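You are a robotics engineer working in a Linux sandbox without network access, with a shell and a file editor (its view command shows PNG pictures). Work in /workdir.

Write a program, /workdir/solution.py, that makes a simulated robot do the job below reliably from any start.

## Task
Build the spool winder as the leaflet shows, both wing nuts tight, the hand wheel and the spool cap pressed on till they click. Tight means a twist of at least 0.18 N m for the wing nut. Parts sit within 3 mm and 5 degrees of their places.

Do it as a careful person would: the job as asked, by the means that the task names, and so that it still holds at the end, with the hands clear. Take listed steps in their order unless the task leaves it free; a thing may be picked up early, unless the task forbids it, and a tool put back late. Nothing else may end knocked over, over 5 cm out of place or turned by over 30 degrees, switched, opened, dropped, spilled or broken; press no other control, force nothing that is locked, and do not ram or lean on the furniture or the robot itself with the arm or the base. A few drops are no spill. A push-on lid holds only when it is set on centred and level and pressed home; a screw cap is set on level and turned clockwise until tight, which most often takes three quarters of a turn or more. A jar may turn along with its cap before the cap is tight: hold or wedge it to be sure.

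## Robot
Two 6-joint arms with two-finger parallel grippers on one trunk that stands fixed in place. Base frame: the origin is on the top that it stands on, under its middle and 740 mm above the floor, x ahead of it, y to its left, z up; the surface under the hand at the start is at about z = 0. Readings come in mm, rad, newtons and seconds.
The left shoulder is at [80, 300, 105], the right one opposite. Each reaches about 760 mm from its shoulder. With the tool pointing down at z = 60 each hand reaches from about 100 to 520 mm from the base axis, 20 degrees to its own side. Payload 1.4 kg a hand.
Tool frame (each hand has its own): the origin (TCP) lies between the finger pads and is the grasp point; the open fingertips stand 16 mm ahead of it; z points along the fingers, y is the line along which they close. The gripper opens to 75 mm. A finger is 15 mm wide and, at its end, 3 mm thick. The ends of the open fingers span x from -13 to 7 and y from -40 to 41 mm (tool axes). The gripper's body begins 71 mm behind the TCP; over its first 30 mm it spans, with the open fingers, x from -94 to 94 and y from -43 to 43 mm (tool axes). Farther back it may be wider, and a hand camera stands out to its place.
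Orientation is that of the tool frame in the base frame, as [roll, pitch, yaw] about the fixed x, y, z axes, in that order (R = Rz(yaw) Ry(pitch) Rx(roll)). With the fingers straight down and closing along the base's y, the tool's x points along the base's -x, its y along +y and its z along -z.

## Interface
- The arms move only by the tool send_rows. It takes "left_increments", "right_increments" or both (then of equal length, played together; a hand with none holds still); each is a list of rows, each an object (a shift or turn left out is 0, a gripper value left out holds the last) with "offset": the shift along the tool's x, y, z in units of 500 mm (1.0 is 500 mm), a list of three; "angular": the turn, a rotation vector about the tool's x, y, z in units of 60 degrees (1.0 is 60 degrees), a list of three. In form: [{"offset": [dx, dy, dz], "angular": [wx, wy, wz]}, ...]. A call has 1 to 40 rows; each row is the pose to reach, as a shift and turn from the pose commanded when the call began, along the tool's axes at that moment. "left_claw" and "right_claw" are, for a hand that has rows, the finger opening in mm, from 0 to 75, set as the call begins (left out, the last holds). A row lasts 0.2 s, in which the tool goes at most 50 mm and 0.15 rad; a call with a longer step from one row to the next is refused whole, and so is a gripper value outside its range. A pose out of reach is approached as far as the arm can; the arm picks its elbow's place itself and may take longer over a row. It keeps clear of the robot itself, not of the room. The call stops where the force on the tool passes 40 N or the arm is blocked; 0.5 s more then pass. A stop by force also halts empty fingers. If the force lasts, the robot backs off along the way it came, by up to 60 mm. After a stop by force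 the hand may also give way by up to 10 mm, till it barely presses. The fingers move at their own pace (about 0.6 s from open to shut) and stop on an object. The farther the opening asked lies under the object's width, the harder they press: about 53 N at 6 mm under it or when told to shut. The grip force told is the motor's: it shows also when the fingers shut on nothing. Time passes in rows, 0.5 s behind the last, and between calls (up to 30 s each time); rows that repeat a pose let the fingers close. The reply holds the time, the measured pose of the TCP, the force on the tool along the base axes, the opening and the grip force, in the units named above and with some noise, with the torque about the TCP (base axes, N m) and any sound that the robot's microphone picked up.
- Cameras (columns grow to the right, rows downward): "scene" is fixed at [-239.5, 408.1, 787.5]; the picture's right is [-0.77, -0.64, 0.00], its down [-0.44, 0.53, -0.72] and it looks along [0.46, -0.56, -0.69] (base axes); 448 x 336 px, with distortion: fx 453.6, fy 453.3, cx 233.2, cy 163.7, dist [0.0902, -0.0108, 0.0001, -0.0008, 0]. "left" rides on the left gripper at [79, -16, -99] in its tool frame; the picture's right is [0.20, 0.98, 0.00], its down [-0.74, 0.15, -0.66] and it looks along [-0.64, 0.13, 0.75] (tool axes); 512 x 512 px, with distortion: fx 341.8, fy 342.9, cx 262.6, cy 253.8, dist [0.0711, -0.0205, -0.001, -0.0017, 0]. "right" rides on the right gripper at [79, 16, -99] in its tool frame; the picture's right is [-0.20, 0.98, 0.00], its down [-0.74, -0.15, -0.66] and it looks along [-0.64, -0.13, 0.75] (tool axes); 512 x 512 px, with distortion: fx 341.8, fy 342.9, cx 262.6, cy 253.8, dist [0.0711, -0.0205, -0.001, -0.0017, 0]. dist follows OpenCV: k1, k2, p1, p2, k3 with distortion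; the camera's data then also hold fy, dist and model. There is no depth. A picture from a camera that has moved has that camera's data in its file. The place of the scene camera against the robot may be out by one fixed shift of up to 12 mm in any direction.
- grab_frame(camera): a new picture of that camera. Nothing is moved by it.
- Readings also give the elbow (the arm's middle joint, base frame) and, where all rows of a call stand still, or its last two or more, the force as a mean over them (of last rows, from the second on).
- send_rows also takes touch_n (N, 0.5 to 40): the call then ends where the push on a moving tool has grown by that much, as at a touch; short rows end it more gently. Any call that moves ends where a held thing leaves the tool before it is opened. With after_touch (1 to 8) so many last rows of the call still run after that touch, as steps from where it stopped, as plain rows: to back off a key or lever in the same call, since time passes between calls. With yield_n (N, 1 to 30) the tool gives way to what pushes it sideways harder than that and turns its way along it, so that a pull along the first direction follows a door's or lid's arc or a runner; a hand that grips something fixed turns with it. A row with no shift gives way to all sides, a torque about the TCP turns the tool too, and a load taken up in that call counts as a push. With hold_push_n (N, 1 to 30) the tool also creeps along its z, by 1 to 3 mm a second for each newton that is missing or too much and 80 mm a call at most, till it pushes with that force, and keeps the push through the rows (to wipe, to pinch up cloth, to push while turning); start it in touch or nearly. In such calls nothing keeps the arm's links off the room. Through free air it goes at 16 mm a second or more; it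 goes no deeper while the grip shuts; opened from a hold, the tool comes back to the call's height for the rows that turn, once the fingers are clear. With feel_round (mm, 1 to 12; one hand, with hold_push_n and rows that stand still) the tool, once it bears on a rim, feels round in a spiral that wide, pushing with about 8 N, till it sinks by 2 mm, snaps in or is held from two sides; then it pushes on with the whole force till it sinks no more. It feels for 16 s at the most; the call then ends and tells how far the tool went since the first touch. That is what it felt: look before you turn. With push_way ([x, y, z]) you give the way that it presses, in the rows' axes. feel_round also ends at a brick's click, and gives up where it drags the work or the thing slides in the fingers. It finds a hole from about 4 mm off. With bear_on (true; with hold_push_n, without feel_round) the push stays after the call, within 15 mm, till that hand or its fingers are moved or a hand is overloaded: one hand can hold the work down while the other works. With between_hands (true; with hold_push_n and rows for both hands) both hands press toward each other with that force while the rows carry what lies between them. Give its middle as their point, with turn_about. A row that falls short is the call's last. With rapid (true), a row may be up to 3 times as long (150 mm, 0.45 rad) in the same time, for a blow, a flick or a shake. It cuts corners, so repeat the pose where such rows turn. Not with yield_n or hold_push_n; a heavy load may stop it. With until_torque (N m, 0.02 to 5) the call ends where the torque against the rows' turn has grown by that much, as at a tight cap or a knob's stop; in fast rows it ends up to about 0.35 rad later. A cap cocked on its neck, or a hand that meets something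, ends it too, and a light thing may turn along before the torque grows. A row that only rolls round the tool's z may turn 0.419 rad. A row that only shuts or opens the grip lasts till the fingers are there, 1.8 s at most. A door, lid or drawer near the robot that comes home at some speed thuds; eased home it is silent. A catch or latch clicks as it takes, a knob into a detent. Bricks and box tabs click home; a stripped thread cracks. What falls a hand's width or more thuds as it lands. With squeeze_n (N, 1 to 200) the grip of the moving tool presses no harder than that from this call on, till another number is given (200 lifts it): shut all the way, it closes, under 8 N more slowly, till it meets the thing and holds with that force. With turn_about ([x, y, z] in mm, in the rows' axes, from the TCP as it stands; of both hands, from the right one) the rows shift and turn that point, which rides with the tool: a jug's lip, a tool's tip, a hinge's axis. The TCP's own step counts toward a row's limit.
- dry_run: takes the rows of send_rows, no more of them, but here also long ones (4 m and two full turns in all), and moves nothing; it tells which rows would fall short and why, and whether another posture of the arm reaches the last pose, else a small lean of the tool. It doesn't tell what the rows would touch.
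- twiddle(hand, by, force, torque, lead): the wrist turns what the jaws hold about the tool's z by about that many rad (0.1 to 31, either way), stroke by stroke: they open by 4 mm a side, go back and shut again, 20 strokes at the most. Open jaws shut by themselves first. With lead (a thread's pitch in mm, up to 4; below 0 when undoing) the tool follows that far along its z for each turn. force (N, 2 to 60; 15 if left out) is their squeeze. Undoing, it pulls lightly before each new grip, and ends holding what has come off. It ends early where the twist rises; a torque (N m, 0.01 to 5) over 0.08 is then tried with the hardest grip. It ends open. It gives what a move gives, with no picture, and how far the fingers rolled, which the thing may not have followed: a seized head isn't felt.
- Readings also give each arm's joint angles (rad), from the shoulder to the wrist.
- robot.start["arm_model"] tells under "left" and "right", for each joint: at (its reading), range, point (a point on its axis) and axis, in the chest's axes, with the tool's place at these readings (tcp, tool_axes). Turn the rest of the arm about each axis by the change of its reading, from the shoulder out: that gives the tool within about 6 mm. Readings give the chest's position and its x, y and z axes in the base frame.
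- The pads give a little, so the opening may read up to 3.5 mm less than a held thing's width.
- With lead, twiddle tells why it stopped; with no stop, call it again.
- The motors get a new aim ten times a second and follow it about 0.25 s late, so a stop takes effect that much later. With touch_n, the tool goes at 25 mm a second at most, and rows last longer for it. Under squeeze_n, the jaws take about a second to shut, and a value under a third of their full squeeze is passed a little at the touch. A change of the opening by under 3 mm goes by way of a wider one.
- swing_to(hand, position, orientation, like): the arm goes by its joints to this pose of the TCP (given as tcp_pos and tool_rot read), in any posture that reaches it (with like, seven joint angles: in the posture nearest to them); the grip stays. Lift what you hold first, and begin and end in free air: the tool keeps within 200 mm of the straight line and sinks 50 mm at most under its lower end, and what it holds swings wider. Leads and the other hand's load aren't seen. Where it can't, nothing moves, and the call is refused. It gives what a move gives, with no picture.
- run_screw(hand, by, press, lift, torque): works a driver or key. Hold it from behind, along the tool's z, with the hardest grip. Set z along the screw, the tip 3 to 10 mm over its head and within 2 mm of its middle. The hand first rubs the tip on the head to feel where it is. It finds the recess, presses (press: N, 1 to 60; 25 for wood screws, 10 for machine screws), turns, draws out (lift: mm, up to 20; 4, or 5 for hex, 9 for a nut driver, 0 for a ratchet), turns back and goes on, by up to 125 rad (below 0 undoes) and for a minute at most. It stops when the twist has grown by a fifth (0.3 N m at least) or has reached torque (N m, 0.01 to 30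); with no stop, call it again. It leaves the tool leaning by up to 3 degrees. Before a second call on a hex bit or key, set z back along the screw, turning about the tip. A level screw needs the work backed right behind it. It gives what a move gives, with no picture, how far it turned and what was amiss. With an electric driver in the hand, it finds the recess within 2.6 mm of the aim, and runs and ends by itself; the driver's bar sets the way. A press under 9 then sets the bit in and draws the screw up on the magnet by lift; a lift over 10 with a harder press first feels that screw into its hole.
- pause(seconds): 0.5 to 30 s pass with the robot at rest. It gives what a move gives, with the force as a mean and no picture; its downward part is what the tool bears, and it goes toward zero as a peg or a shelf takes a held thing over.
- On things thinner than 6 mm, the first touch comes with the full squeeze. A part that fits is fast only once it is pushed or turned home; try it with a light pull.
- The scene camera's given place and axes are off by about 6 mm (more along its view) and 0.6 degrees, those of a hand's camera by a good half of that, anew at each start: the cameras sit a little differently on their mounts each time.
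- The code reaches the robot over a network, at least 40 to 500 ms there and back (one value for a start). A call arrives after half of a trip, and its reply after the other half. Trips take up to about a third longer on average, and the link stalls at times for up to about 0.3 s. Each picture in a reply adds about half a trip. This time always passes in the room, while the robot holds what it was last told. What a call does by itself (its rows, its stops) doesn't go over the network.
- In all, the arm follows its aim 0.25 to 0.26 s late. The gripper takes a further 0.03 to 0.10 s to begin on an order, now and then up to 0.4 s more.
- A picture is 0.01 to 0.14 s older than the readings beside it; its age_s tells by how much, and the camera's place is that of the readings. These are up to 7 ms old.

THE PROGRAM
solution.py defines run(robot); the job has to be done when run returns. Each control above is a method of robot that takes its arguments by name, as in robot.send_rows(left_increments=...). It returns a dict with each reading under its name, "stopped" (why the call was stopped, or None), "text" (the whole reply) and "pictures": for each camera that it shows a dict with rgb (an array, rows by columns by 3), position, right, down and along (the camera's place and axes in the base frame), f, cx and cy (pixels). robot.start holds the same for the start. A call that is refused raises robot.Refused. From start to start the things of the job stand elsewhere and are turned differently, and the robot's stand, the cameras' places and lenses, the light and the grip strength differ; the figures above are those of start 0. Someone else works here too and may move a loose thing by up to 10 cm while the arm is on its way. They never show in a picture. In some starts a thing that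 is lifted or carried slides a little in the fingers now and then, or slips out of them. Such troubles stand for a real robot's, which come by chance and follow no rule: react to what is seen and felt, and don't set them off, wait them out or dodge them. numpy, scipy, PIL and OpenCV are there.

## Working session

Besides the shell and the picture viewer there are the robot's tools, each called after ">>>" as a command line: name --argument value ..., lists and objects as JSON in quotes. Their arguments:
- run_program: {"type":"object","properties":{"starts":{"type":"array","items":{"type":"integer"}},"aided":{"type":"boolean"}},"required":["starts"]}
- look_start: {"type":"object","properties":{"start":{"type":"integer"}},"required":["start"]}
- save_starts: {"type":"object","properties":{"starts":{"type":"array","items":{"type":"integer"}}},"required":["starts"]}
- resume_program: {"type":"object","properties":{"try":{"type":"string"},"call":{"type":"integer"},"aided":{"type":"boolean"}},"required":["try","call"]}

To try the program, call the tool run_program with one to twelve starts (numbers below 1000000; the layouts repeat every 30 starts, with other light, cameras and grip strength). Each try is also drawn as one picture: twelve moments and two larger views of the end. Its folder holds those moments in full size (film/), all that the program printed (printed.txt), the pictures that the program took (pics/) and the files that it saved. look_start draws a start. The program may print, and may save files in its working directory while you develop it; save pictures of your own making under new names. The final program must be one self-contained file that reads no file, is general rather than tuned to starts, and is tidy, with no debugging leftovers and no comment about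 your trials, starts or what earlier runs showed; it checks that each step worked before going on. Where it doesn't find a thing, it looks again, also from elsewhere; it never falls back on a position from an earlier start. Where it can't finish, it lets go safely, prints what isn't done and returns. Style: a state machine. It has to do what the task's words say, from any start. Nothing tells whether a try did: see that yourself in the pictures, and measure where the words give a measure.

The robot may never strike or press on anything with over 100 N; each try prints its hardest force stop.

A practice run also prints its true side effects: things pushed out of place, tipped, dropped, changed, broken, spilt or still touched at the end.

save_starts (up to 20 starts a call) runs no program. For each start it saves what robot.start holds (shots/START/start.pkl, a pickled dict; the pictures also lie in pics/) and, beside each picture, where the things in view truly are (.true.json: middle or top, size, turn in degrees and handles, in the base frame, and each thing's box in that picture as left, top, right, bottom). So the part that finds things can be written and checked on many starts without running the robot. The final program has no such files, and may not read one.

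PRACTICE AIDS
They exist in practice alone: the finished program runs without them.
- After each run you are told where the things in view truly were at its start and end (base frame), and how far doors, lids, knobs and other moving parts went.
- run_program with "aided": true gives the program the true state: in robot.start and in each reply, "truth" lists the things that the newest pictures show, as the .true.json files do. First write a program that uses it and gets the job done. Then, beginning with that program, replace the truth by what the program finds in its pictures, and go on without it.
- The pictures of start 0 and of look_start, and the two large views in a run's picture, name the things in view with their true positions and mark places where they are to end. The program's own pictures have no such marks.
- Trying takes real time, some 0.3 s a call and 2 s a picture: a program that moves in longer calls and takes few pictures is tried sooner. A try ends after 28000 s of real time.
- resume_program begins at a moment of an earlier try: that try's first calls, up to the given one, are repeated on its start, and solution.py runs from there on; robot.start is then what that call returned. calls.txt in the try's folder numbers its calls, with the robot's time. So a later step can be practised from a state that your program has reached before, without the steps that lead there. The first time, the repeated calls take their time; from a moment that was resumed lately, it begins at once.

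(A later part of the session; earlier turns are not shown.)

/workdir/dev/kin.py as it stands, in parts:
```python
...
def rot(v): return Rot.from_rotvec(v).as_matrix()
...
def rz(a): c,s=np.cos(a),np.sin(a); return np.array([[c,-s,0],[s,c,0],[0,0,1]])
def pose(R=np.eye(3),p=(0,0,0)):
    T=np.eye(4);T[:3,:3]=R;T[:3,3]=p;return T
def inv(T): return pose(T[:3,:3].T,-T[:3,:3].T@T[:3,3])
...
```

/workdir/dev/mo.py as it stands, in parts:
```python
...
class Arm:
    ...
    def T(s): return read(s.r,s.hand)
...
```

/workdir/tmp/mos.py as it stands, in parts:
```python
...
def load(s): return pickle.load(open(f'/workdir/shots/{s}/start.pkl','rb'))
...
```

>>> run_program --starts '[0,3]' --aided true

```text
start 0: the program ran to its end; ended at 96 s after 136 calls; force stops 0; side effects: none; picture: runs/005_start0/film.png
truly, at the start (base frame, mm): winder base middle [348.0, -108.0, 23.0], turned -88.0 degrees; steel axle middle [255.0, -291.0, 21.0], turned -90.0 degrees; steel axle middle [255.0, -323.0, 21.0], turned -90.0 degrees; steel axle middle [255.0, -355.0, 21.0], turned -90.0 degrees; steel axle middle [255.0, -387.0, 21.0], turned -90.0 degrees; crank gear middle [166.0, 103.0, 18.0], turned 139.0 degrees; large idler gear middle [158.0, -46.0, 8.0], turned -79.0 degrees; spindle gear middle [266.0, 78.0, 33.0], turned 154.0 degrees; winder pillar middle [224.0, -83.0, 8.0], turned 45.0 degrees; winder pillar middle [422.0, 224.0, 8.0], turned -81.0 degrees; winder bridge middle [458.0, -188.0, 4.0], turned -80.0 degrees; empty sample spool middle [170.0, -282.0, 13.0], turned 92.0 degrees; guide post middle [227.0, -144.0, 32.0], turned 21.0 degrees; guide roller middle [395.0, -380.0, 7.0], turned 172.0 degrees; wing nut middle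 [422.0, 63.0, 8.0], turned -149.0 degrees; wing nut middle [414.0, 111.0, 8.0], turned -40.0 degrees
truly, at the end (base frame, mm): winder base middle [348.0, -108.0, 23.0], turned -88.0 degrees; steel axle middle [255.0, -291.0, 21.0], turned -90.0 degrees; steel axle middle [255.0, -323.0, 21.0], turned -90.0 degrees; steel axle middle [255.0, -355.0, 21.0], turned -90.0 degrees; steel axle middle [255.0, -387.0, 21.0], turned -90.0 degrees; crank gear middle [166.0, 103.0, 18.0], turned 139.0 degrees; large idler gear middle [158.0, -46.0, 8.0], turned -79.0 degrees; spindle gear middle [266.0, 78.0, 33.0], turned 154.0 degrees; winder pillar middle [224.0, -83.0, 8.0], turned 45.0 degrees; winder pillar middle [422.0, 224.0, 8.0], turned -81.0 degrees; winder bridge middle [458.0, -188.0, 4.0], turned -80.0 degrees; empty sample spool middle [170.0, -282.0, 13.0], turned 92.0 degrees; guide post middle [227.0, -144.0, 32.0], turned 21.0 degrees; guide roller middle [395.0, -380.0, 7.0], turned 172.0 degrees; wing nut middle [422.0, 63.0, 8.0], turned -149.0 degrees; wing nut middle [414.0, 111.0, 8.0], turned -40.0 degrees
6 -11.96  10.69   3.79  -6.18] F [ 0.4  0.  -0.1] [-0.01, 0.03, -0.01] w 75.1 None
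big t 67.8 read-cmd [-2.91  1.23  2.1 ] [ 0.5  -0.3   0.63] dq mrad [  5.88 -15.18  17.91 -10.7   -5.33  -5.17] F [-3.4 -2.7 -1.5] [0.01, 0.01, 0.04] w 75.1 None
big t 70.5 read-cmd [ 2.66 -0.59 -2.95] [-0.56 -0.14 -0.63] dq mrad [-2.97 11.69 -3.28 -3.94  7.35  6.89] F [2.9 2.9 1.4] [-0.02, 0.02, -0.03] w 75.1 None
big t 71.7 read-cmd [ 1.74  0.21 -1.89] [-0.5   0.06 -0.1 ] dq mrad [ 2.86 10.98 -7.04  1.18  7.8   1.78] F [1.1 0.5 0.3] [-0.03, -0.02, -0.01] w 75.1 None
big t 73.8 read-cmd [ 1.12 -3.74 -6.18] [-0.92  0.47 -0.74] dq mrad [-6.98  8.28 15.06 -5.88  7.66  5.38] F [-1.8 -0.7 -1. ] [-0.01, -0.04, -0.01] w 75.1 None
big t 75.2 read-cmd [-2.58  0.44  0.42] [ 0.39 -0.14  0.37] dq mrad [  2.53 -13.37  16.77  -8.11  -5.92  -3.69] F [-3.  -1.2 -0.7] [0.02, 0.01, 0.01] w 75.1 None
big t 77.0 read-cmd [-0.49  0.14 -1.13] [-0.32  0.58  0.39] dq mrad [-0.42  9.89 -9.22 10.92 -6.01 -5.64] F [2.9 2.9 1.2] [-0.03, 0.03, -0.03] w 75.1 None
big t 78.5 read-cmd [-2.18  0.03  2.37] [ 0.07 -0.56  0.63] dq mrad [  6.16 -16.19  14.03  -5.09   3.8   -4.52] F [-2.8 -1.8 -0.5] [0.02, -0.02, 0.01] w 75.1 None
big t 80.1 read-cmd [-0.07  1.95  0.86] [0.08 0.57 0.41] dq mrad [  2.59   7.59 -12.12  11.2   -7.34  -3.52] F [ 1.6 -0.1  1.1] [0.01, 0.06, 0.03] w 75.1 None
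big t 81.5 read-cmd [-0.28 -2.56  2.25] [-0.14 -0.3  -0.51] dq mrad [ -5.29 -10.87   5.27   0.75   3.8    4.08] F [-3.1 -2.2 -0.5] [0.0, -0.01, 0.0] w 75.1 None
big t 83.4 read-cmd [ 2.48 -0.49 -4.01] [-0.16  0.84  0.13] dq mrad [ -8.71  18.15 -11.79   5.46  -8.27  -8.52] F [ 0.1 -0.3 -0.7] [0.03, -0.04, 0.02] w 75.1 None
big t 84.7 read-cmd [ 3.14  1.04 -3.22] [-0.41 -0.28 -0.49] dq mrad [  1.72  12.77  -3.01 -11.32  10.67   9.06] F [ 0.3  0.9 -0.2] [-0.02, -0.05, -0.02] w 75.1 None
big t 87.3 read-cmd [-1.92 -1.25 -0.54] [ 0.52  0.26 -0.77] dq mrad [ -4.07 -10.02  13.07  -5.43  -8.84   8.4 ] F [-1.7 -2.9 -1.7] [0.05, -0.02, -0.03] w 75.1 None
big t 89.4 read-cmd [ 0.41  0.19 -2.7 ] [-0.69  0.19  0.48] dq mrad [ 3.67 11.89 -6.3   3.4   7.23 -4.49] F [0.  0.6 0.4] [-0.03, -0.01, 0.04] w 75.1 None
big t 93.7 read-cmd [ 1.75 -1.57 -2.27] [-0.57  0.15 -0.89] dq mrad [-2.85  9.67 -3.98  0.99 10.21  9.59] F [ 0.3  0.2 -0.8] [-0.03, 0.0, -0.04] w 75.1 None
big t 95.2 read-cmd [-3.01  0.32  1.68] [ 0.4  -0.11  0.54] dq mrad [  2.68 -15.78  19.25  -7.99  -5.    -6.  ] F [-2.2 -1.4 -1.1] [0.0, -0.01, 0.02] w 75.1 None
160.46501874923706

start 3: the program ran to its end; ended at 82 s after 136 calls; force stops 0; side effects: none; picture: runs/005_start3/film.png
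truly, at the start (base frame, mm): winder base middle [315.0, -222.0, 23.0], turned -88.0 degrees; steel axle middle [247.0, -476.0, 21.0], turned -86.0 degrees; steel axle middle [250.0, -508.0, 21.0], turned -86.0 degrees; crank gear middle [325.0, 21.0, 18.0], turned 29.0 degrees; small idler gear middle [211.0, -228.0, 8.0], turned 95.0 degrees; large idler gear middle [415.0, -22.0, 8.0], turned 78.0 degrees; spindle gear middle [101.0, 106.0, 33.0], turned 55.0 degrees; winder pillar middle [163.0, -193.0, 8.0], turned 112.0 degrees; winder pillar middle [144.0, -46.0, 8.0], turned -170.0 degrees; winder bridge middle [431.0, -210.0, 4.0], turned -89.0 degrees; spool collar middle [503.0, -520.0, 4.0], turned -141.0 degrees; empty sample spool middle [206.0, -320.0, 13.0], turned -95.0 degrees; guide roller middle [318.0, -431.0, 7.0], turned -177.0 degrees; wing nut middle [83.0, -7.0, 8.0], turned 15.0 degrees; wing nut middle [347.0, 127.0, 8.0], turned 180.0 degrees; hand wheel middle [152.0, -418.0, 21.0], turned -41.0 degrees
truly, at the end (base frame, mm): winder base middle [315.0, -222.0, 23.0], turned -88.0 degrees; steel axle middle [242.0, -412.0, 21.0], turned -86.0 degrees; steel axle middle [245.0, -444.0, 21.0], turned -86.0 degrees; steel axle middle [247.0, -476.0, 21.0], turned -86.0 degrees; steel axle middle [250.0, -508.0, 21.0], turned -86.0 degrees; crank gear middle [325.0, 21.0, 18.0], turned 29.0 degrees; small idler gear middle [211.0, -228.0, 8.0], turned 95.0 degrees; large idler gear middle [415.0, -22.0, 8.0], turned 78.0 degrees; spindle gear middle [101.0, 106.0, 33.0], turned 55.0 degrees; winder pillar middle [163.0, -193.0, 8.0], turned 112.0 degrees; winder pillar middle [144.0, -46.0, 8.0], turned -170.0 degrees; winder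 bridge middle [431.0, -210.0, 4.0], turned -89.0 degrees; empty sample spool middle [206.0, -320.0, 13.0], turned -95.0 degrees; guide post middle [82.0, -437.0, 32.0], turned 9.0 degrees; guide roller middle [318.0, -431.0, 7.0], turned -177.0 degrees; wing nut middle [83.0, -7.0, 8.0], turned 15.0 degrees
  0.21] [-0.54  0.31 -0.31] dq mrad [ -7.69  13.26 -14.81   9.87   4.39  -4.77] F [ 1.1 -0.4  0.3] [-0.01, 0.05, 0.05] w 74.9 None
big t 58.2 read-cmd [-3.31  0.73  0.5 ] [0.09 0.07 0.64] dq mrad [ 5.44 -9.89  9.94 -0.47 -3.48 -6.03] F [-2.6 -1.4 -0.8] [0.02, 0.0, 0.04] w 74.9 None
big t 60.7 read-cmd [ 4.36 -0.19 -1.55] [-0.1  -0.18 -0.74] dq mrad [-6.37 13.41 -8.13 -7.39  2.48  7.36] F [3.2 0.6 0.4] [-0.03, 0.01, -0.01] w 74.9 None
big t 61.8 read-cmd [-1.16 -0.29 -6.09] [-0.68  1.02  0.05] dq mrad [ 6.05 13.37  9.5  -4.64 10.56  1.99] F [-0.1 -0.2 -2. ] [-0.01, -0.03, -0.01] w 74.9 None
big t 63.4 read-cmd [ 3.32 -2.74 -1.48] [-0.42 -0.16 -0.81] dq mrad [-9.69  6.64 -0.29 -5.69  7.41  1.9 ] F [1.9 0.3 1.7] [-0.02, 0.0, -0.01] w 74.9 None
big t 64.6 read-cmd [-0.61 -1.49 -0.35] [ 0.62 -0.15 -0.12] dq mrad [ -6.82 -11.73  13.3   -8.99  -7.26  -5.25] F [-2. -1. -1.] [0.05, 0.0, 0.02] w 74.9 None
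big t 67.7 read-cmd [ 1.05  0.78 -0.3 ] [-0.43  0.16  0.87] dq mrad [  5.92  11.39 -12.22   7.57   6.64  -8.97] F [0.9 1.9 0.6] [-0.04, -0.01, 0.02] w 74.9 None
big t 68.7 read-cmd [ 1.32  0.14 -0.88] [-0.3   0.16 -0.11] dq mrad [ 2.96  7.79 -5.64  0.68  4.54  3.54] F [1.3 0.2 0.2] [-0.04, 0.0, -0.01] w 74.9 None
big t 70.3 read-cmd [-0.09  0.74  0.57] [0.12 0.56 0.13] dq mrad [-2.34  8.9  -9.25  9.7  -7.69 -1.79] F [3.5 1.  1. ] [-0.01, 0.05, 0.02] w 74.9 None
big t 71.5 read-cmd [-2.58 -0.87 -0.13] [-0.33 -0.5   0.61] dq mrad [  3.13 -17.    18.62 -11.23   7.06  -6.7 ] F [-3. -1. -1.] [0.01, -0.05, 0.03] w 74.9 None
big t 73.0 read-cmd [0.33 0.55 1.16] [0.27 0.36 0.98] dq mrad [ -1.69   5.29 -10.87   8.73  -8.64 -15.01] F [1.3 0.7 1.2] [0.05, 0.06, 0.06] w 74.9 None
big t 74.2 read-cmd [-1.68 -3.06  0.35] [-0.06 -0.08 -0.76] dq mrad [-6.82 -9.49  9.74 -1.27  2.93  6.56] F [-1.9 -1.3 -1.5] [0.01, -0.02, -0.02] w 74.9 None
big t 76.0 read-cmd [ 1.48 -0.79 -0.91] [0.31 0.57 0.08] dq mrad [ -9.73  10.07  -7.66   4.43 -10.83  -6.85] F [ 2.4 -0.5  0.9] [0.06, 0.02, 0.02] w 74.9 None
big t 77.1 read-cmd [-1.26  0.14 -0.62] [-0.13 -0.43 -0.52] dq mrad [  2.26 -10.94  14.29 -10.95   4.83   9.23] F [-1.5  0.7 -0.8] [-0.04, 0.0, -0.03] w 74.9 None
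big t 79.6 read-cmd [-1.52 -1.05 -2.44] [ 0.16  0.22 -0.61] dq mrad [-4.52 -2.23 12.28 -6.49 -4.08  8.2 ] F [-0.2 -1.1 -0.7] [-0.01, -0.02, -0.02] w 74.9 None
big t 81.5 read-cmd [ 0.31  0.59 -0.2 ] [-0.26  0.16  0.32] dq mrad [ 3.35  6.19 -5.27  2.74  2.19 -2.97] F [1.  0.9 0.1] [-0.04, 0.02, 0.02] w 74.9 None
147.09577775001526
```

```bash
cd /workdir; sed -n '1,4p;21,62p' runs/005_start0/printed.txt; stat -c '%y %n' runs/005_start*/log.pkl runs/005_start*/solution.py; df -h /workdir | tail -1;  python3 -c "
import cv2,glob,numpy as np,pickle
L=[l for l in pickle.load(open('runs/005_start0/log.pkl','rb')) if l['kind']=='pic']
ims=[L[i]['pic']['rgb'][...,::-1] for i in (0,1,40,41,42,43)]
cv2.imwrite('tmp/a.png',np.vstack([np.hstack(ims[:3]),np.hstack(ims[3:])]))"
```

```text
 t 1.2 read-cmd [0.9 3.  2.6] [ 0.55 -0.46 -0.08] dq mrad [  4.    -0.62 -11.19   0.22  -3.8    5.  ] F [-0.9 -0.3  1.6] [0.07, 0.04, 0.02] w 75.1 None
1.4840588569641113
2.744424343109131
 t 2.2 read-cmd [0.8 0.7 2.9] [ 0.54 -0.33 -0.19] dq mrad [-2.   -7.55 -0.87 -1.17 -4.8   2.  ] F [-0.4  0.3  1.3] [0.04, 0.03, -0.03] w 75.1 None
right_elbow: [174.8, -223.9, 341.1]
right joints allow a turn about the tool's z of: [2.094, -2.094]
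chest position: [-0.0, -0.2, 105.0]
chest axes: [[1.0, 0.0, 0.0], [0.0, 1.0, 0.0], [0.0, 0.0, 1.0]] dict_keys([]) <class 'dict'> 3.9859986305236816
0 1 t 3.3 read-cmd [-0.23 -0.05  2.7 ] [ 0.47 -0.24 -0.19] dq mrad [ -2.   -11.56   5.06  -2.1   -4.8    2.  ] F [-2.2 -0.4  0. ] [0.02, -0.01, -0.04] w 75.1 None
0 1 t 4.3 read-cmd [-1.26 -0.61  2.4 ] [ 0.47 -0.24 -0.19] dq mrad [ -2.   -14.58  11.02  -4.04  -4.8    2.  ] F [-1.9 -0.2 -0.4] [0.01, -0.02, 0.0] w 75.1 None
0 2 t 5.4 read-cmd [-1.43 -0.42  1.7 ] [ 0.49 -0.16 -0.19] dq mrad [ -2.   -11.65  11.04  -3.99  -4.8    2.  ] F [-3.  -0.8 -0.9] [0.0, -0.01, 0.0] w 75.1 None
0 4 t 6.5 read-cmd [-1.06 -0.44  0.9 ] [ 0.55 -0.25 -0.19] dq mrad [ -2.   -13.91  16.44 -11.12  -4.8    2.  ] F [-1.5 -1.5 -1. ] [0.04, -0.03, -0.04] w 75.1 None
0 -1 t 7.5 read-cmd [0.08 0.12 1.1 ] [ 0.62 -0.35 -0.19] dq mrad [ -2.    -9.83  10.29 -10.05  -4.8    2.  ] F [0.8 0.5 0.8] [0.0, 0.05, -0.01] w 75.1 None
0 -1 t 8.6 read-cmd [0.51 1.17 1.1 ] [ 0.62 -0.35 -0.19] dq mrad [-0.   -5.76  4.18 -8.01 -4.8   2.  ] F [1.  1.  0.8] [0.03, 0.0, 0.0] w 75.1 None
0 -2 t 9.6 read-cmd [1.17 1.98 0.6 ] [ 0.44 -0.19 -0.08] dq mrad [-0.    0.35 -4.96 -3.99 -4.8   2.  ] F [1.9 2.1 1.3] [0.0, 0.01, -0.01] w 75.1 None
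0 -4 t 10.7 read-cmd [ 0.1  1.  -3.5] [-0.08  0.7  -0.08] dq mrad [-0.   14.45 -5.87  1.83 -4.8   2.  ] F [1.1 2.  0.3] [-0.01, 0.04, 0.0] w 75.1 None
1 1 t 11.7 read-cmd [ 0.55  0.07 -3.5 ] [-0.11  0.75 -0.08] dq mrad [-2.57 14.45 -5.87  1.82 -4.8  -0.56] F [1.8 1.  0. ] [-0.04, 0.03, 0.01] w 75.1 None
1 1 t 12.8 read-cmd [ 0.61  0.24 -3.5 ] [-0.11  0.75  0.03] dq mrad [-1.13 14.43 -5.84  3.82 -4.8  -2.13] F [1.9 0.3 0.2] [-0.02, -0.02, 0.0] w 75.1 None
1 2 t 13.8 read-cmd [ 0.92 -0.53 -3.5 ] [-0.11  0.75  0.03] dq mrad [-5.26 14.37 -5.75  3.79 -4.8  -5.25] F [1.4 0.7 0.2] [0.05, 0.01, 0.04] w 75.1 None
1 4 t 14.9 read-cmd [ 0.74 -1.06 -3.2 ] [-0.08  0.7   0.09] dq mrad [-4.51 12.13 -3.39  1.67 -4.8  -6.5 ] F [2.8 1.  0.1] [-0.01, -0.02, 0.03] w 75.1 None
1 -1 t 15.9 read-cmd [ 0.08 -0.22 -3.2 ] [-0.12  0.75  0.09] dq mrad [-3.94 12.2  -3.5   1.71 -4.8  -3.94] F [1.  1.4 1. ] [0.02, 0.03, -0.01] w 75.1 None
1 -1 t 17.0 read-cmd [-0.37  0.31 -3.2 ] [-0.12  0.75  0.09] dq mrad [-1.38 12.27 -3.6   1.74 -4.8  -3.38] F [1.7 0.6 1. ] [-0.02, 0.06, -0.01] w 75.1 None
1 -2 t 18.0 read-cmd [-0.68  0.87 -3.3 ] [-0.11  0.75 -0.08] dq mrad [ 0.74 12.37 -3.75  1.79 -4.8   1.75] F [2.3 0.9 0.1] [0.0, -0.03, -0.03] w 75.1 None
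1 -4 t 19.2 read-cmd [-2.4  2.8 -3.1] [-0.11  0.75 -0.08] dq mrad [ 7.   12.45 -3.87  3.83 -4.8   9.  ] F [0.4 1.  0. ] [0.01, -0.01, -0.04] w 75.1 None
2 1 t 20.4 read-cmd [-1.8  2.3 -4. ] [-0.16  0.72 -0.2 ] dq mrad [ 5.   12.93 -0.58  0.06 -4.8   9.  ] F [0.8 0.6 0.6] [0.0, 0.01, 0.02] w 75.1 None
2 1 t 21.5 read-cmd [-1.9  2.3 -4.7] [-0.16  0.72 -0.2 ] dq mrad [ 5.   12.39  2.73 -3.71 -4.8   9.  ] F [ 1.1  1.2 -0.8] [0.06, 0.0, -0.03] w 75.1 None
2 2 t 22.6 read-cmd [-2.5  1.9 -6.4] [-0.22  0.81 -0.2 ] dq mrad [ 5.   13.26  9.42 -8.27 -4.8   9.  ] F [ 1.2  0.  -0.4] [0.01, -0.01, -0.03] w 75.1 None
2 4 t 23.7 read-cmd [-3.5  0.9 -7.9] [-0.3   1.04 -0.2 ] dq mrad [  5.    10.83  19.03 -12.46  -4.8    9.  ] F [-0.3 -0.7 -0.7] [0.03, -0.02, -0.04] w 75.1 None
2 -1 t 24.9 read-cmd [-3.   0.6 -6.9] [-0.24  0.94 -0.2 ] dq mrad [  4.     8.46  15.6  -10.65  -4.8    7.  ] F [-0.7 -0.4 -0.4] [0.02, -0.02, 0.01] w 75.1 None
2 -1 t 25.9 read-cmd [-2.9  0.6 -5.8] [-0.24  0.94 -0.2 ] dq mrad [ 4.    8.08 12.18 -6.85 -4.8   7.  ] F [ 0.3  0.6 -0.1] [0.02, -0.02, -0.03] w 75.1 None
2 -2 t 27.0 read-cmd [-2.7  0.3 -3.9] [-0.24  0.94 -0.2 ] dq mrad [ 2.    9.26  5.42  2.73 -4.8   5.  ] F [-0.7 -0.1 -0.6] [0.01, 0.01, 0.02] w 75.1 None
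2 -4 t 28.0 read-cmd [-0.5  1.7 -0.9] [ 0.14  0.37 -0.2 ] dq mrad [ 2.    5.45 -5.87  3.83 -4.8   5.  ] F [0.6 2.  0.2] [-0.06, -0.03, -0.01] w 75.1 None
r0 1 t 29.0 read-cmd [-0.3  1.  -0.9] [ 0.17  0.46 -0.02] dq mrad [-0.44  7.36 -5.84  4.75 -7.25 -0.44] F [0.  0.5 0. ] [0.04, -0.01, 0.01] w 75.1 None
r0 3 t 30.1 read-cmd [ 0.6  0.  -0.5] [0.12 0.36 0.15] dq mrad [-3.72  3.95 -5.27  3.65 -6.58 -5.79] F [ 0.5  0.1 -0.1] [-0.01, 0.0, 0.01] w 75.1 None
r0 -1 t 31.2 read-cmd [ 0.3  0.1 -0.6] [-0.47 -0.04  0.09] dq mrad [ 2.7   6.61 -5.53  4.16  4.86  0.67] F [-0.4 -0.1  0.5] [0.01, -0.01, -0.03] w 75.1 None
r0 -3 t 32.3 read-cmd [ 0.3  1.3 -1.2] [-0.57 -0.24 -0.08] dq mrad [ 7.    5.45 -3.87 -0.17 10.2   9.  ] F [ 1.   0.3 -0.2] [-0.02, 0.0, -0.02] w 75.1 None
r1 1 t 33.3 read-cmd [-1.8 -0.3  0.2] [-0.36 -0.34 -0.24] dq mrad [ 5.   -9.77 12.51 -4.78  9.2   9.  ] F [-3.1 -1.1 -1.1] [-0.02, -0.05, 0.01] w 75.1 None
r1 3 t 34.4 read-cmd [-1.8 -1.4  0.8] [ 0.06 -0.57 -0.24] dq mrad [ -0.   -18.16  21.65 -11.89   5.2    5.  ] F [-1.9 -2.  -1.4] [0.04, -0.05, -0.01] w 75.1 None
r1 -1 t 35.5 read-cmd [-0.1  0.5  0.6] [-0.22 -0.24 -0.01] dq mrad [ 4.   -2.57 -1.24 -0.14  5.2   3.  ] F [2.3 1.7 1. ] [0.0, 0.03, 0.0] w 75.1 None
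r1 -3 t 36.5 read-cmd [ 0.5 -0.5 -4. ] [-0.79  0.71 -0.08] dq mrad [ -0.    19.45 -10.87   6.83   5.2    3.  ] F [ 2.6  1.9 -0.1] [-0.02, 0.01, -0.06] w 75.1 None
r2 1 t 37.5 read-cmd [ 0.2 -0.2 -3.7] [-0.77  0.6   0.29] dq mrad [ 1.97 18.48 -7.91  4.84  5.2  -3.48] F [2.1 1.2 0.5] [0.0, -0.02, 0.0] w 75.1 None
r2 3 t 38.6 read-cmd [-0.5  0.7 -4. ] [-0.62  0.43  1.  ] dq mrad [  5.87  14.84  -3.44   2.01   5.2  -10.94] F [2.5 1.8 0.2] [0.0, 0.02, -0.01] w 75.1 None
r2 -1 t 39.6 read-cmd [-0.6  0.6 -4.2] [-0.57  0.33  0.11] dq mrad [ 3.9  11.67  2.81 -3.07  5.2   2.54] F [0.9 0.9 0.7] [0.02, 0.02, -0.03] w 75.1 None
r2 -3 t 40.7 read-cmd [-0.9  0.2 -3.9] [-0.52  0.41 -0.08] dq mrad [ 4.   11.45  3.13 -1.17  3.2   5.  ] F [2.9 1.6 1.1] [0.01, 0.02, -0.02] w 75.1 None
big t 42.4 read-cmd [ 0.82  3.52 -1.36] [ 0.36  0.03 -0.07] dq mrad [ 4.18  7.86 -5.46 -4.78 -5.46  5.56] F [1.9 3.3 1.1] [0.01, -0.01, -0.04] w 75.1 None
big t 43.7 read-cmd [-0.46 -3.53  1.22] [-0.13 -0.28 -0.59] dq mrad [ -4.82 -11.12   9.77  -1.14   4.04   5.96] F [-3.  -2.4 -2.3] [-0.01, -0.03, -0.03] w 75.1 None
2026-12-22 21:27:22.793190480 +0000 runs/005_start0/log.pkl
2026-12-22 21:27:08.461191124 +0000 runs/005_start3/log.pkl
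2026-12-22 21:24:41.481348814 +0000 runs/005_start0/solution.py
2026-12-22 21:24:40.410762235 +0000 runs/005_start3/solution.py
/dev/vda        252G  1.6G   80G   2% /
```

View /workdir/tmp/a.png

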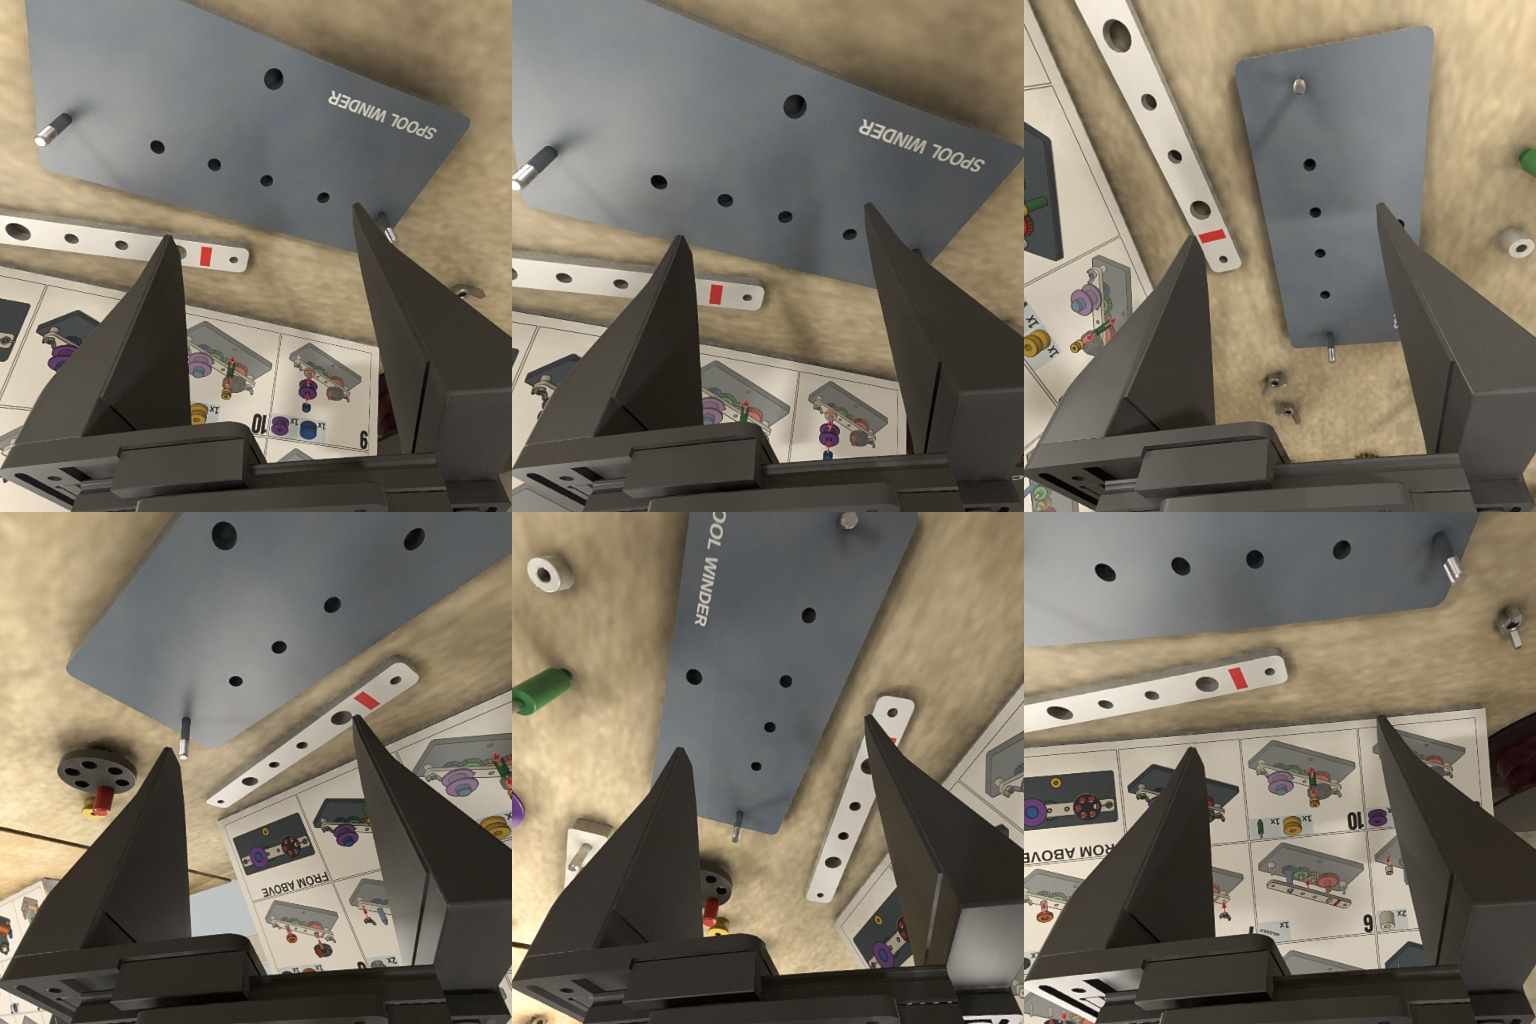

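```bash
cd /workdir && cat > dev/vis0.py <<'E'
from mo import *
import cv2
from scipy.optimize import least_squares
K=np.array([[341.8,0,262.6],[0,342.9,253.8],[0,0,1]]);DI=np.array([0.0711,-0.0205,-0.001,-0.0017,0])
def campose(p): 
    U,_,V=np.linalg.svd(np.array([p['right'],p['down'],p['along']]).T)
    return pose(U@V,p['position'])
def ap(T,P): return np.asarray(P)@T[:3,:3].T+T[:3,3]
def proj(P):
    z=np.maximum(P[...,2],1)
    x=np.clip(P[...,0]/z,-1.3,1.3);y=np.clip(P[...,1]/z,-1.3,1.3);r=x*x+y*y;k=1+DI[0]*r+DI[1]*r*r
    return np.stack([K[0,0]*(x*k+2*DI[2]*x*y+DI[3]*(r+2*x*x))+K[0,2],K[1,1]*(y*k+DI[2]*(r+2*y*y)+2*DI[3]*x*y)+K[1,2]],-1)
def rays(uv):
    x=cv2.undistortPoints(np.array(uv,float).reshape(-1,1,2),K,DI).reshape(-1,2); return np.c_[x,np.ones(len(x))]
def onplane(C,uv,z):
    d=rays(uv)@C[:3,:3].T; return C[:3,3]+d*((z-C[2,3])/d[:,2])[:,None]
def se(x): return pose(rot(x[3:6]),x[:3])
def samp(im,uv): return cv2.remap(im,uv[...,0].astype('f4'),uv[...,1].astype('f4'),cv2.INTER_LINEAR,borderMode=cv2.BORDER_REPLICATE)
def pics(d): return [l for l in pickle.load(open(f'/workdir/runs/{d}/log.pkl','rb')) if l['kind']=='pic']
def tile(ims,n):
    ims=list(ims);ims+= [np.zeros_like(ims[0])]*(-len(ims)%n)
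    return np.vstack([np.hstack(ims[i:i+n]) for i in range(0,len(ims),n)])
def save(im,n='a'): cv2.imwrite(f'/workdir/tmp/{n}.png',im[...,::-1] if im.ndim==3 else im)
E
cat > tmp/b1.py <<'E'
import sys; sys.path.insert(0,'dev')
from vis0 import *
L=pics('005_start0')
B=pose(rz(np.radians(-88)),(348,-108,0))
l=L[40];C=inv(B)@campose(l['pic'])
uv=np.array([(209,62),(411,23),(386,340),(267,349)],float)
print(onplane(C,uv,12))
P=np.array([(115,54,12),(115,-54,12),(-115,-54,12),(-115,54,12)],float)
s=least_squares(lambda x:(proj(ap(inv(C@se(x)),P))-uv).ravel(),np.zeros(6));print(s.x[:3],np.degrees(s.x[3:]),s.fun)
C=C@se(s.x)
print(onplane(C,[(286,164),(291,212),(296,253),(301,294),(377,223),(307,333),(276,78)],12))
g=np.stack(np.meshgrid(np.arange(-130,130,.25),np.arange(70,-70,-.25)),-1);g=np.dstack([g,np.full(g.shape[:2],12)])
save(samp(l['pic']['rgb'],proj(ap(inv(C),g))))
E
python3 tmp/b1.py
```

```text
[[ 109.1    58.49   12.  ]
 [ 111.42  -50.83   12.  ]
 [-117.07  -50.11   12.  ]
 [-120.85   54.81   12.  ]]
[ -3.74 -10.03  -0.83] [-0.93  1.26  1.47] [-0.63 -1.09  0.03  1.44  1.86 -0.68 -0.89 -0.07]
[[ 52.62  17.52  12.  ]
 [ 18.46  17.66  12.  ]
 [-15.74  17.31  12.  ]
 [-55.46  16.93  12.  ]
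 [  1.71 -41.57  12.  ]
 [-99.53  15.48  12.  ]
 [101.73  17.96  12.  ]]
```

```bash
cd /workdir && cat >> dev/vis0.py <<'E'
def circ(c,r,n,a0=0,a1=2*np.pi):
    a=a0+(np.arange(n)+.5)*(a1-a0)/n
    return np.c_[c[0]+r*np.cos(a),c[1]+r*np.sin(a),np.full(n,c[2]),-np.sin(a),np.cos(a),0*a]
def line(a,b,n):
    a=np.array(a,float);b=np.array(b,float);t=(np.arange(n)+.5)/n
    return np.c_[a+t[:,None]*(b-a),np.tile((b-a)/np.linalg.norm(b-a),(n,1))]
def search(im,T,E,R,mask=None):
    P=ap(T,E[:,:3]);uv=proj(P);t=proj(ap(T,E[:,:3]+.05*E[:,3:6]))-uv;t/=np.linalg.norm(t,axis=1)[:,None]+1e-12
    n=np.c_[-t[:,1],t[:,0]];s=np.arange(-R-1,R+1.01,.5)
    pr=sum(samp(im,uv[:,None]+s[None,:,None]*n[:,None]+k*t[:,None]) for k in(-1,0,1))/3
    g=np.linalg.norm(pr[:,2:]-pr[:,:-2],axis=2);s=s[1:-1]
    i=np.argmax(g[:,1:-1]*(1-.3*(s[1:-1]/R)**2),1)+1;k=np.arange(len(i))
    a,b,c=g[k,i-1],g[k,i],g[k,i+1];d=s[i]+.5*np.clip(.5*(a-c)/np.minimum(a-2*b+c,-1e-6),-1,1)
    q=uv+d[:,None]*n;ok=(b>4)&(uv.min(1)>3)&(uv.max(1)<508)&(P[:,2]>20)
    if mask is not None: ok&=(samp(mask,q[None])[0]==0)&(samp(mask,uv[None])[0]==0)
    return q,n,ok
def draw(im,uv,c=(0,255,0),k=1):
    for u in uv:
        if np.abs(u).max()<3000: cv2.circle(im,tuple(np.round(((u+.5)*k-.5)*8).astype(int)),6,c,-1,cv2.LINE_AA,3)
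    return im
E
cat > tmp/b2.py <<'E'
import sys; sys.path.insert(0,'dev')
from vis0 import *
def model(g):
    h=12
    return np.vstack([line((-105,-54,h),(105,-54,h),40),line((115,-44,h),(115,44,h),25),line((105,54,h),(-105,54,h),40),line((-115,44,h),(-115,-44,h),25)]+
      [circ((g[i],g[4],h),g[5],12) for i in range(4)]+[circ((g[6],g[7],h),g[8],16)]+
      [circ((sx*(115-g[9]),sy*(54-g[9]),h),g[9],4,k*np.pi/2,(k+1)*np.pi/2) for k,(sx,sy) in enumerate(((1,1),(-1,1),(-1,-1),(1,-1)))])
g=np.array([-54,-14,20,54,17.5,4.3,3,-42,5.3,6])
def fitall(d,B):
  L=pics(d)
  st=np.array([l['pic']['rgb'][...,0] for l in L[-30:]]);mask=cv2.dilate(cv2.morphologyEx((np.percentile(st,75,0)<105).astype('u1')*(np.arange(512)>185)[:,None].astype('u1'),cv2.MORPH_CLOSE,np.ones((35,35))),np.ones((9,9)))
  out=[];ims=[]
  for l in L:
    rgb=l['pic']['rgb'];im=rgb.astype('f4');C0=inv(B)@campose(l['pic']);C=C0.copy();E=model(g)
    bl=cv2.GaussianBlur(im,(0,0),1);m=np.clip(((bl[...,2]+5)/(bl[...,0]+5)-.85)*1000,-100,100);m=np.dstack([m]*3)
    for R,I,EE in ((60,m,E[:130]),(30,m,E[:130]),(15,m,E[:130]),(8,im,E),(5,im,E),(3,im,E),(2,im,E)):
        q,n,ok=search(I,inv(C),EE,R,mask)
        f=lambda x:np.r_[((proj(ap(inv(C@se(x)),EE[ok,:3]))-q[ok])*n[ok]).sum(1),x[:3]*.02*R/5,x[3:]*3*R/5]
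        s=least_squares(f,np.zeros(6),loss='cauchy',f_scale=R/6);C=C@se(s.x)
    out.append(dict(C=C,q=q,n=n,ok=ok,l=l,res=np.median(np.abs(s.fun))))
    ims.append(draw(rgb.copy(),proj(ap(inv(C),E[ok,:3]))))
  return out,ims
if __name__=='__main__':
  al={}
  for d,B in (('005_start0',pose(rz(np.radians(-88)),(348,-108,0))),('005_start3',pose(rz(np.radians(-88)),(315,-222,0)))):
    out,ims=fitall(d,B);print(np.array([o['res'] for o in out]))
    for o in out: o['W']=B@o['C']
    al[d]=out
  save(cv2.resize(tile(ims[38:50],4),None,fx=.75,fy=.75))
  pickle.dump(al,open('tmp/b2.pkl','wb'))
  O=[o for d in al for o in al[d][38:] if o['res']<.35][:30]
  def f(x):
    E=model(x[:10])
    return np.concatenate([((proj(ap(inv(o['C']@se(x[10+6*i:16+6*i])),E[:,:3]))-o['q'])*o['n']).sum(1)[o['ok']] for i,o in enumerate(O)])
  s=least_squares(f,np.r_[g,np.zeros(6*len(O))],loss='cauchy',f_scale=.5,x_scale='jac',max_nfev=15);print(s.x[:10],np.median(np.abs(s.fun)))
E
time python3 tmp/b2.py
```

```text
[0.36 0.28 0.34 0.31 0.33 0.3  0.33 0.33 0.3  0.31 0.31 0.3  0.32 0.26 0.25 0.26 0.26 0.26 0.29 0.29 0.3  0.27 0.32 0.28 0.36 0.29 0.29 0.33 0.33 0.28 0.26 0.31 0.32
 0.34 0.3  0.25 0.31 0.34 0.2  0.31 0.23 0.2  0.25 0.24 0.29 0.25 0.23 0.23 0.18 0.28 0.33 0.12 0.25 0.2  0.3  0.25 0.2  0.27 0.14 0.25 0.1  0.28 0.22 0.23 0.29 0.25
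 0.15 0.35]
[0.42 0.36 0.33 0.36 0.37 0.32 0.37 0.36 0.36 0.33 0.38 0.27 0.36 0.36 0.4  0.36 0.36 0.24 0.32 0.33 0.31 0.37 0.32 0.32 0.4  0.33 0.36 0.32 0.33 0.37 0.31 0.33 0.37
 0.32 0.33 0.4  0.4  0.37 0.23 0.24 0.2  0.19 0.27 0.15 0.44 0.42 0.36 0.3  0.38 0.25 0.24 0.28 0.31 0.24 0.33 0.42 0.26 0.28 0.31 0.72 0.21 0.25 0.24 0.38 0.28 0.28
 0.22 0.28]
[-55.71 -15.65  18.38  52.36  17.98   3.99   0.96 -41.17   4.61   6.43] 0.1337586669056099
real	0m23.151s
user	0m25.498s
sys	0m0.599s
```

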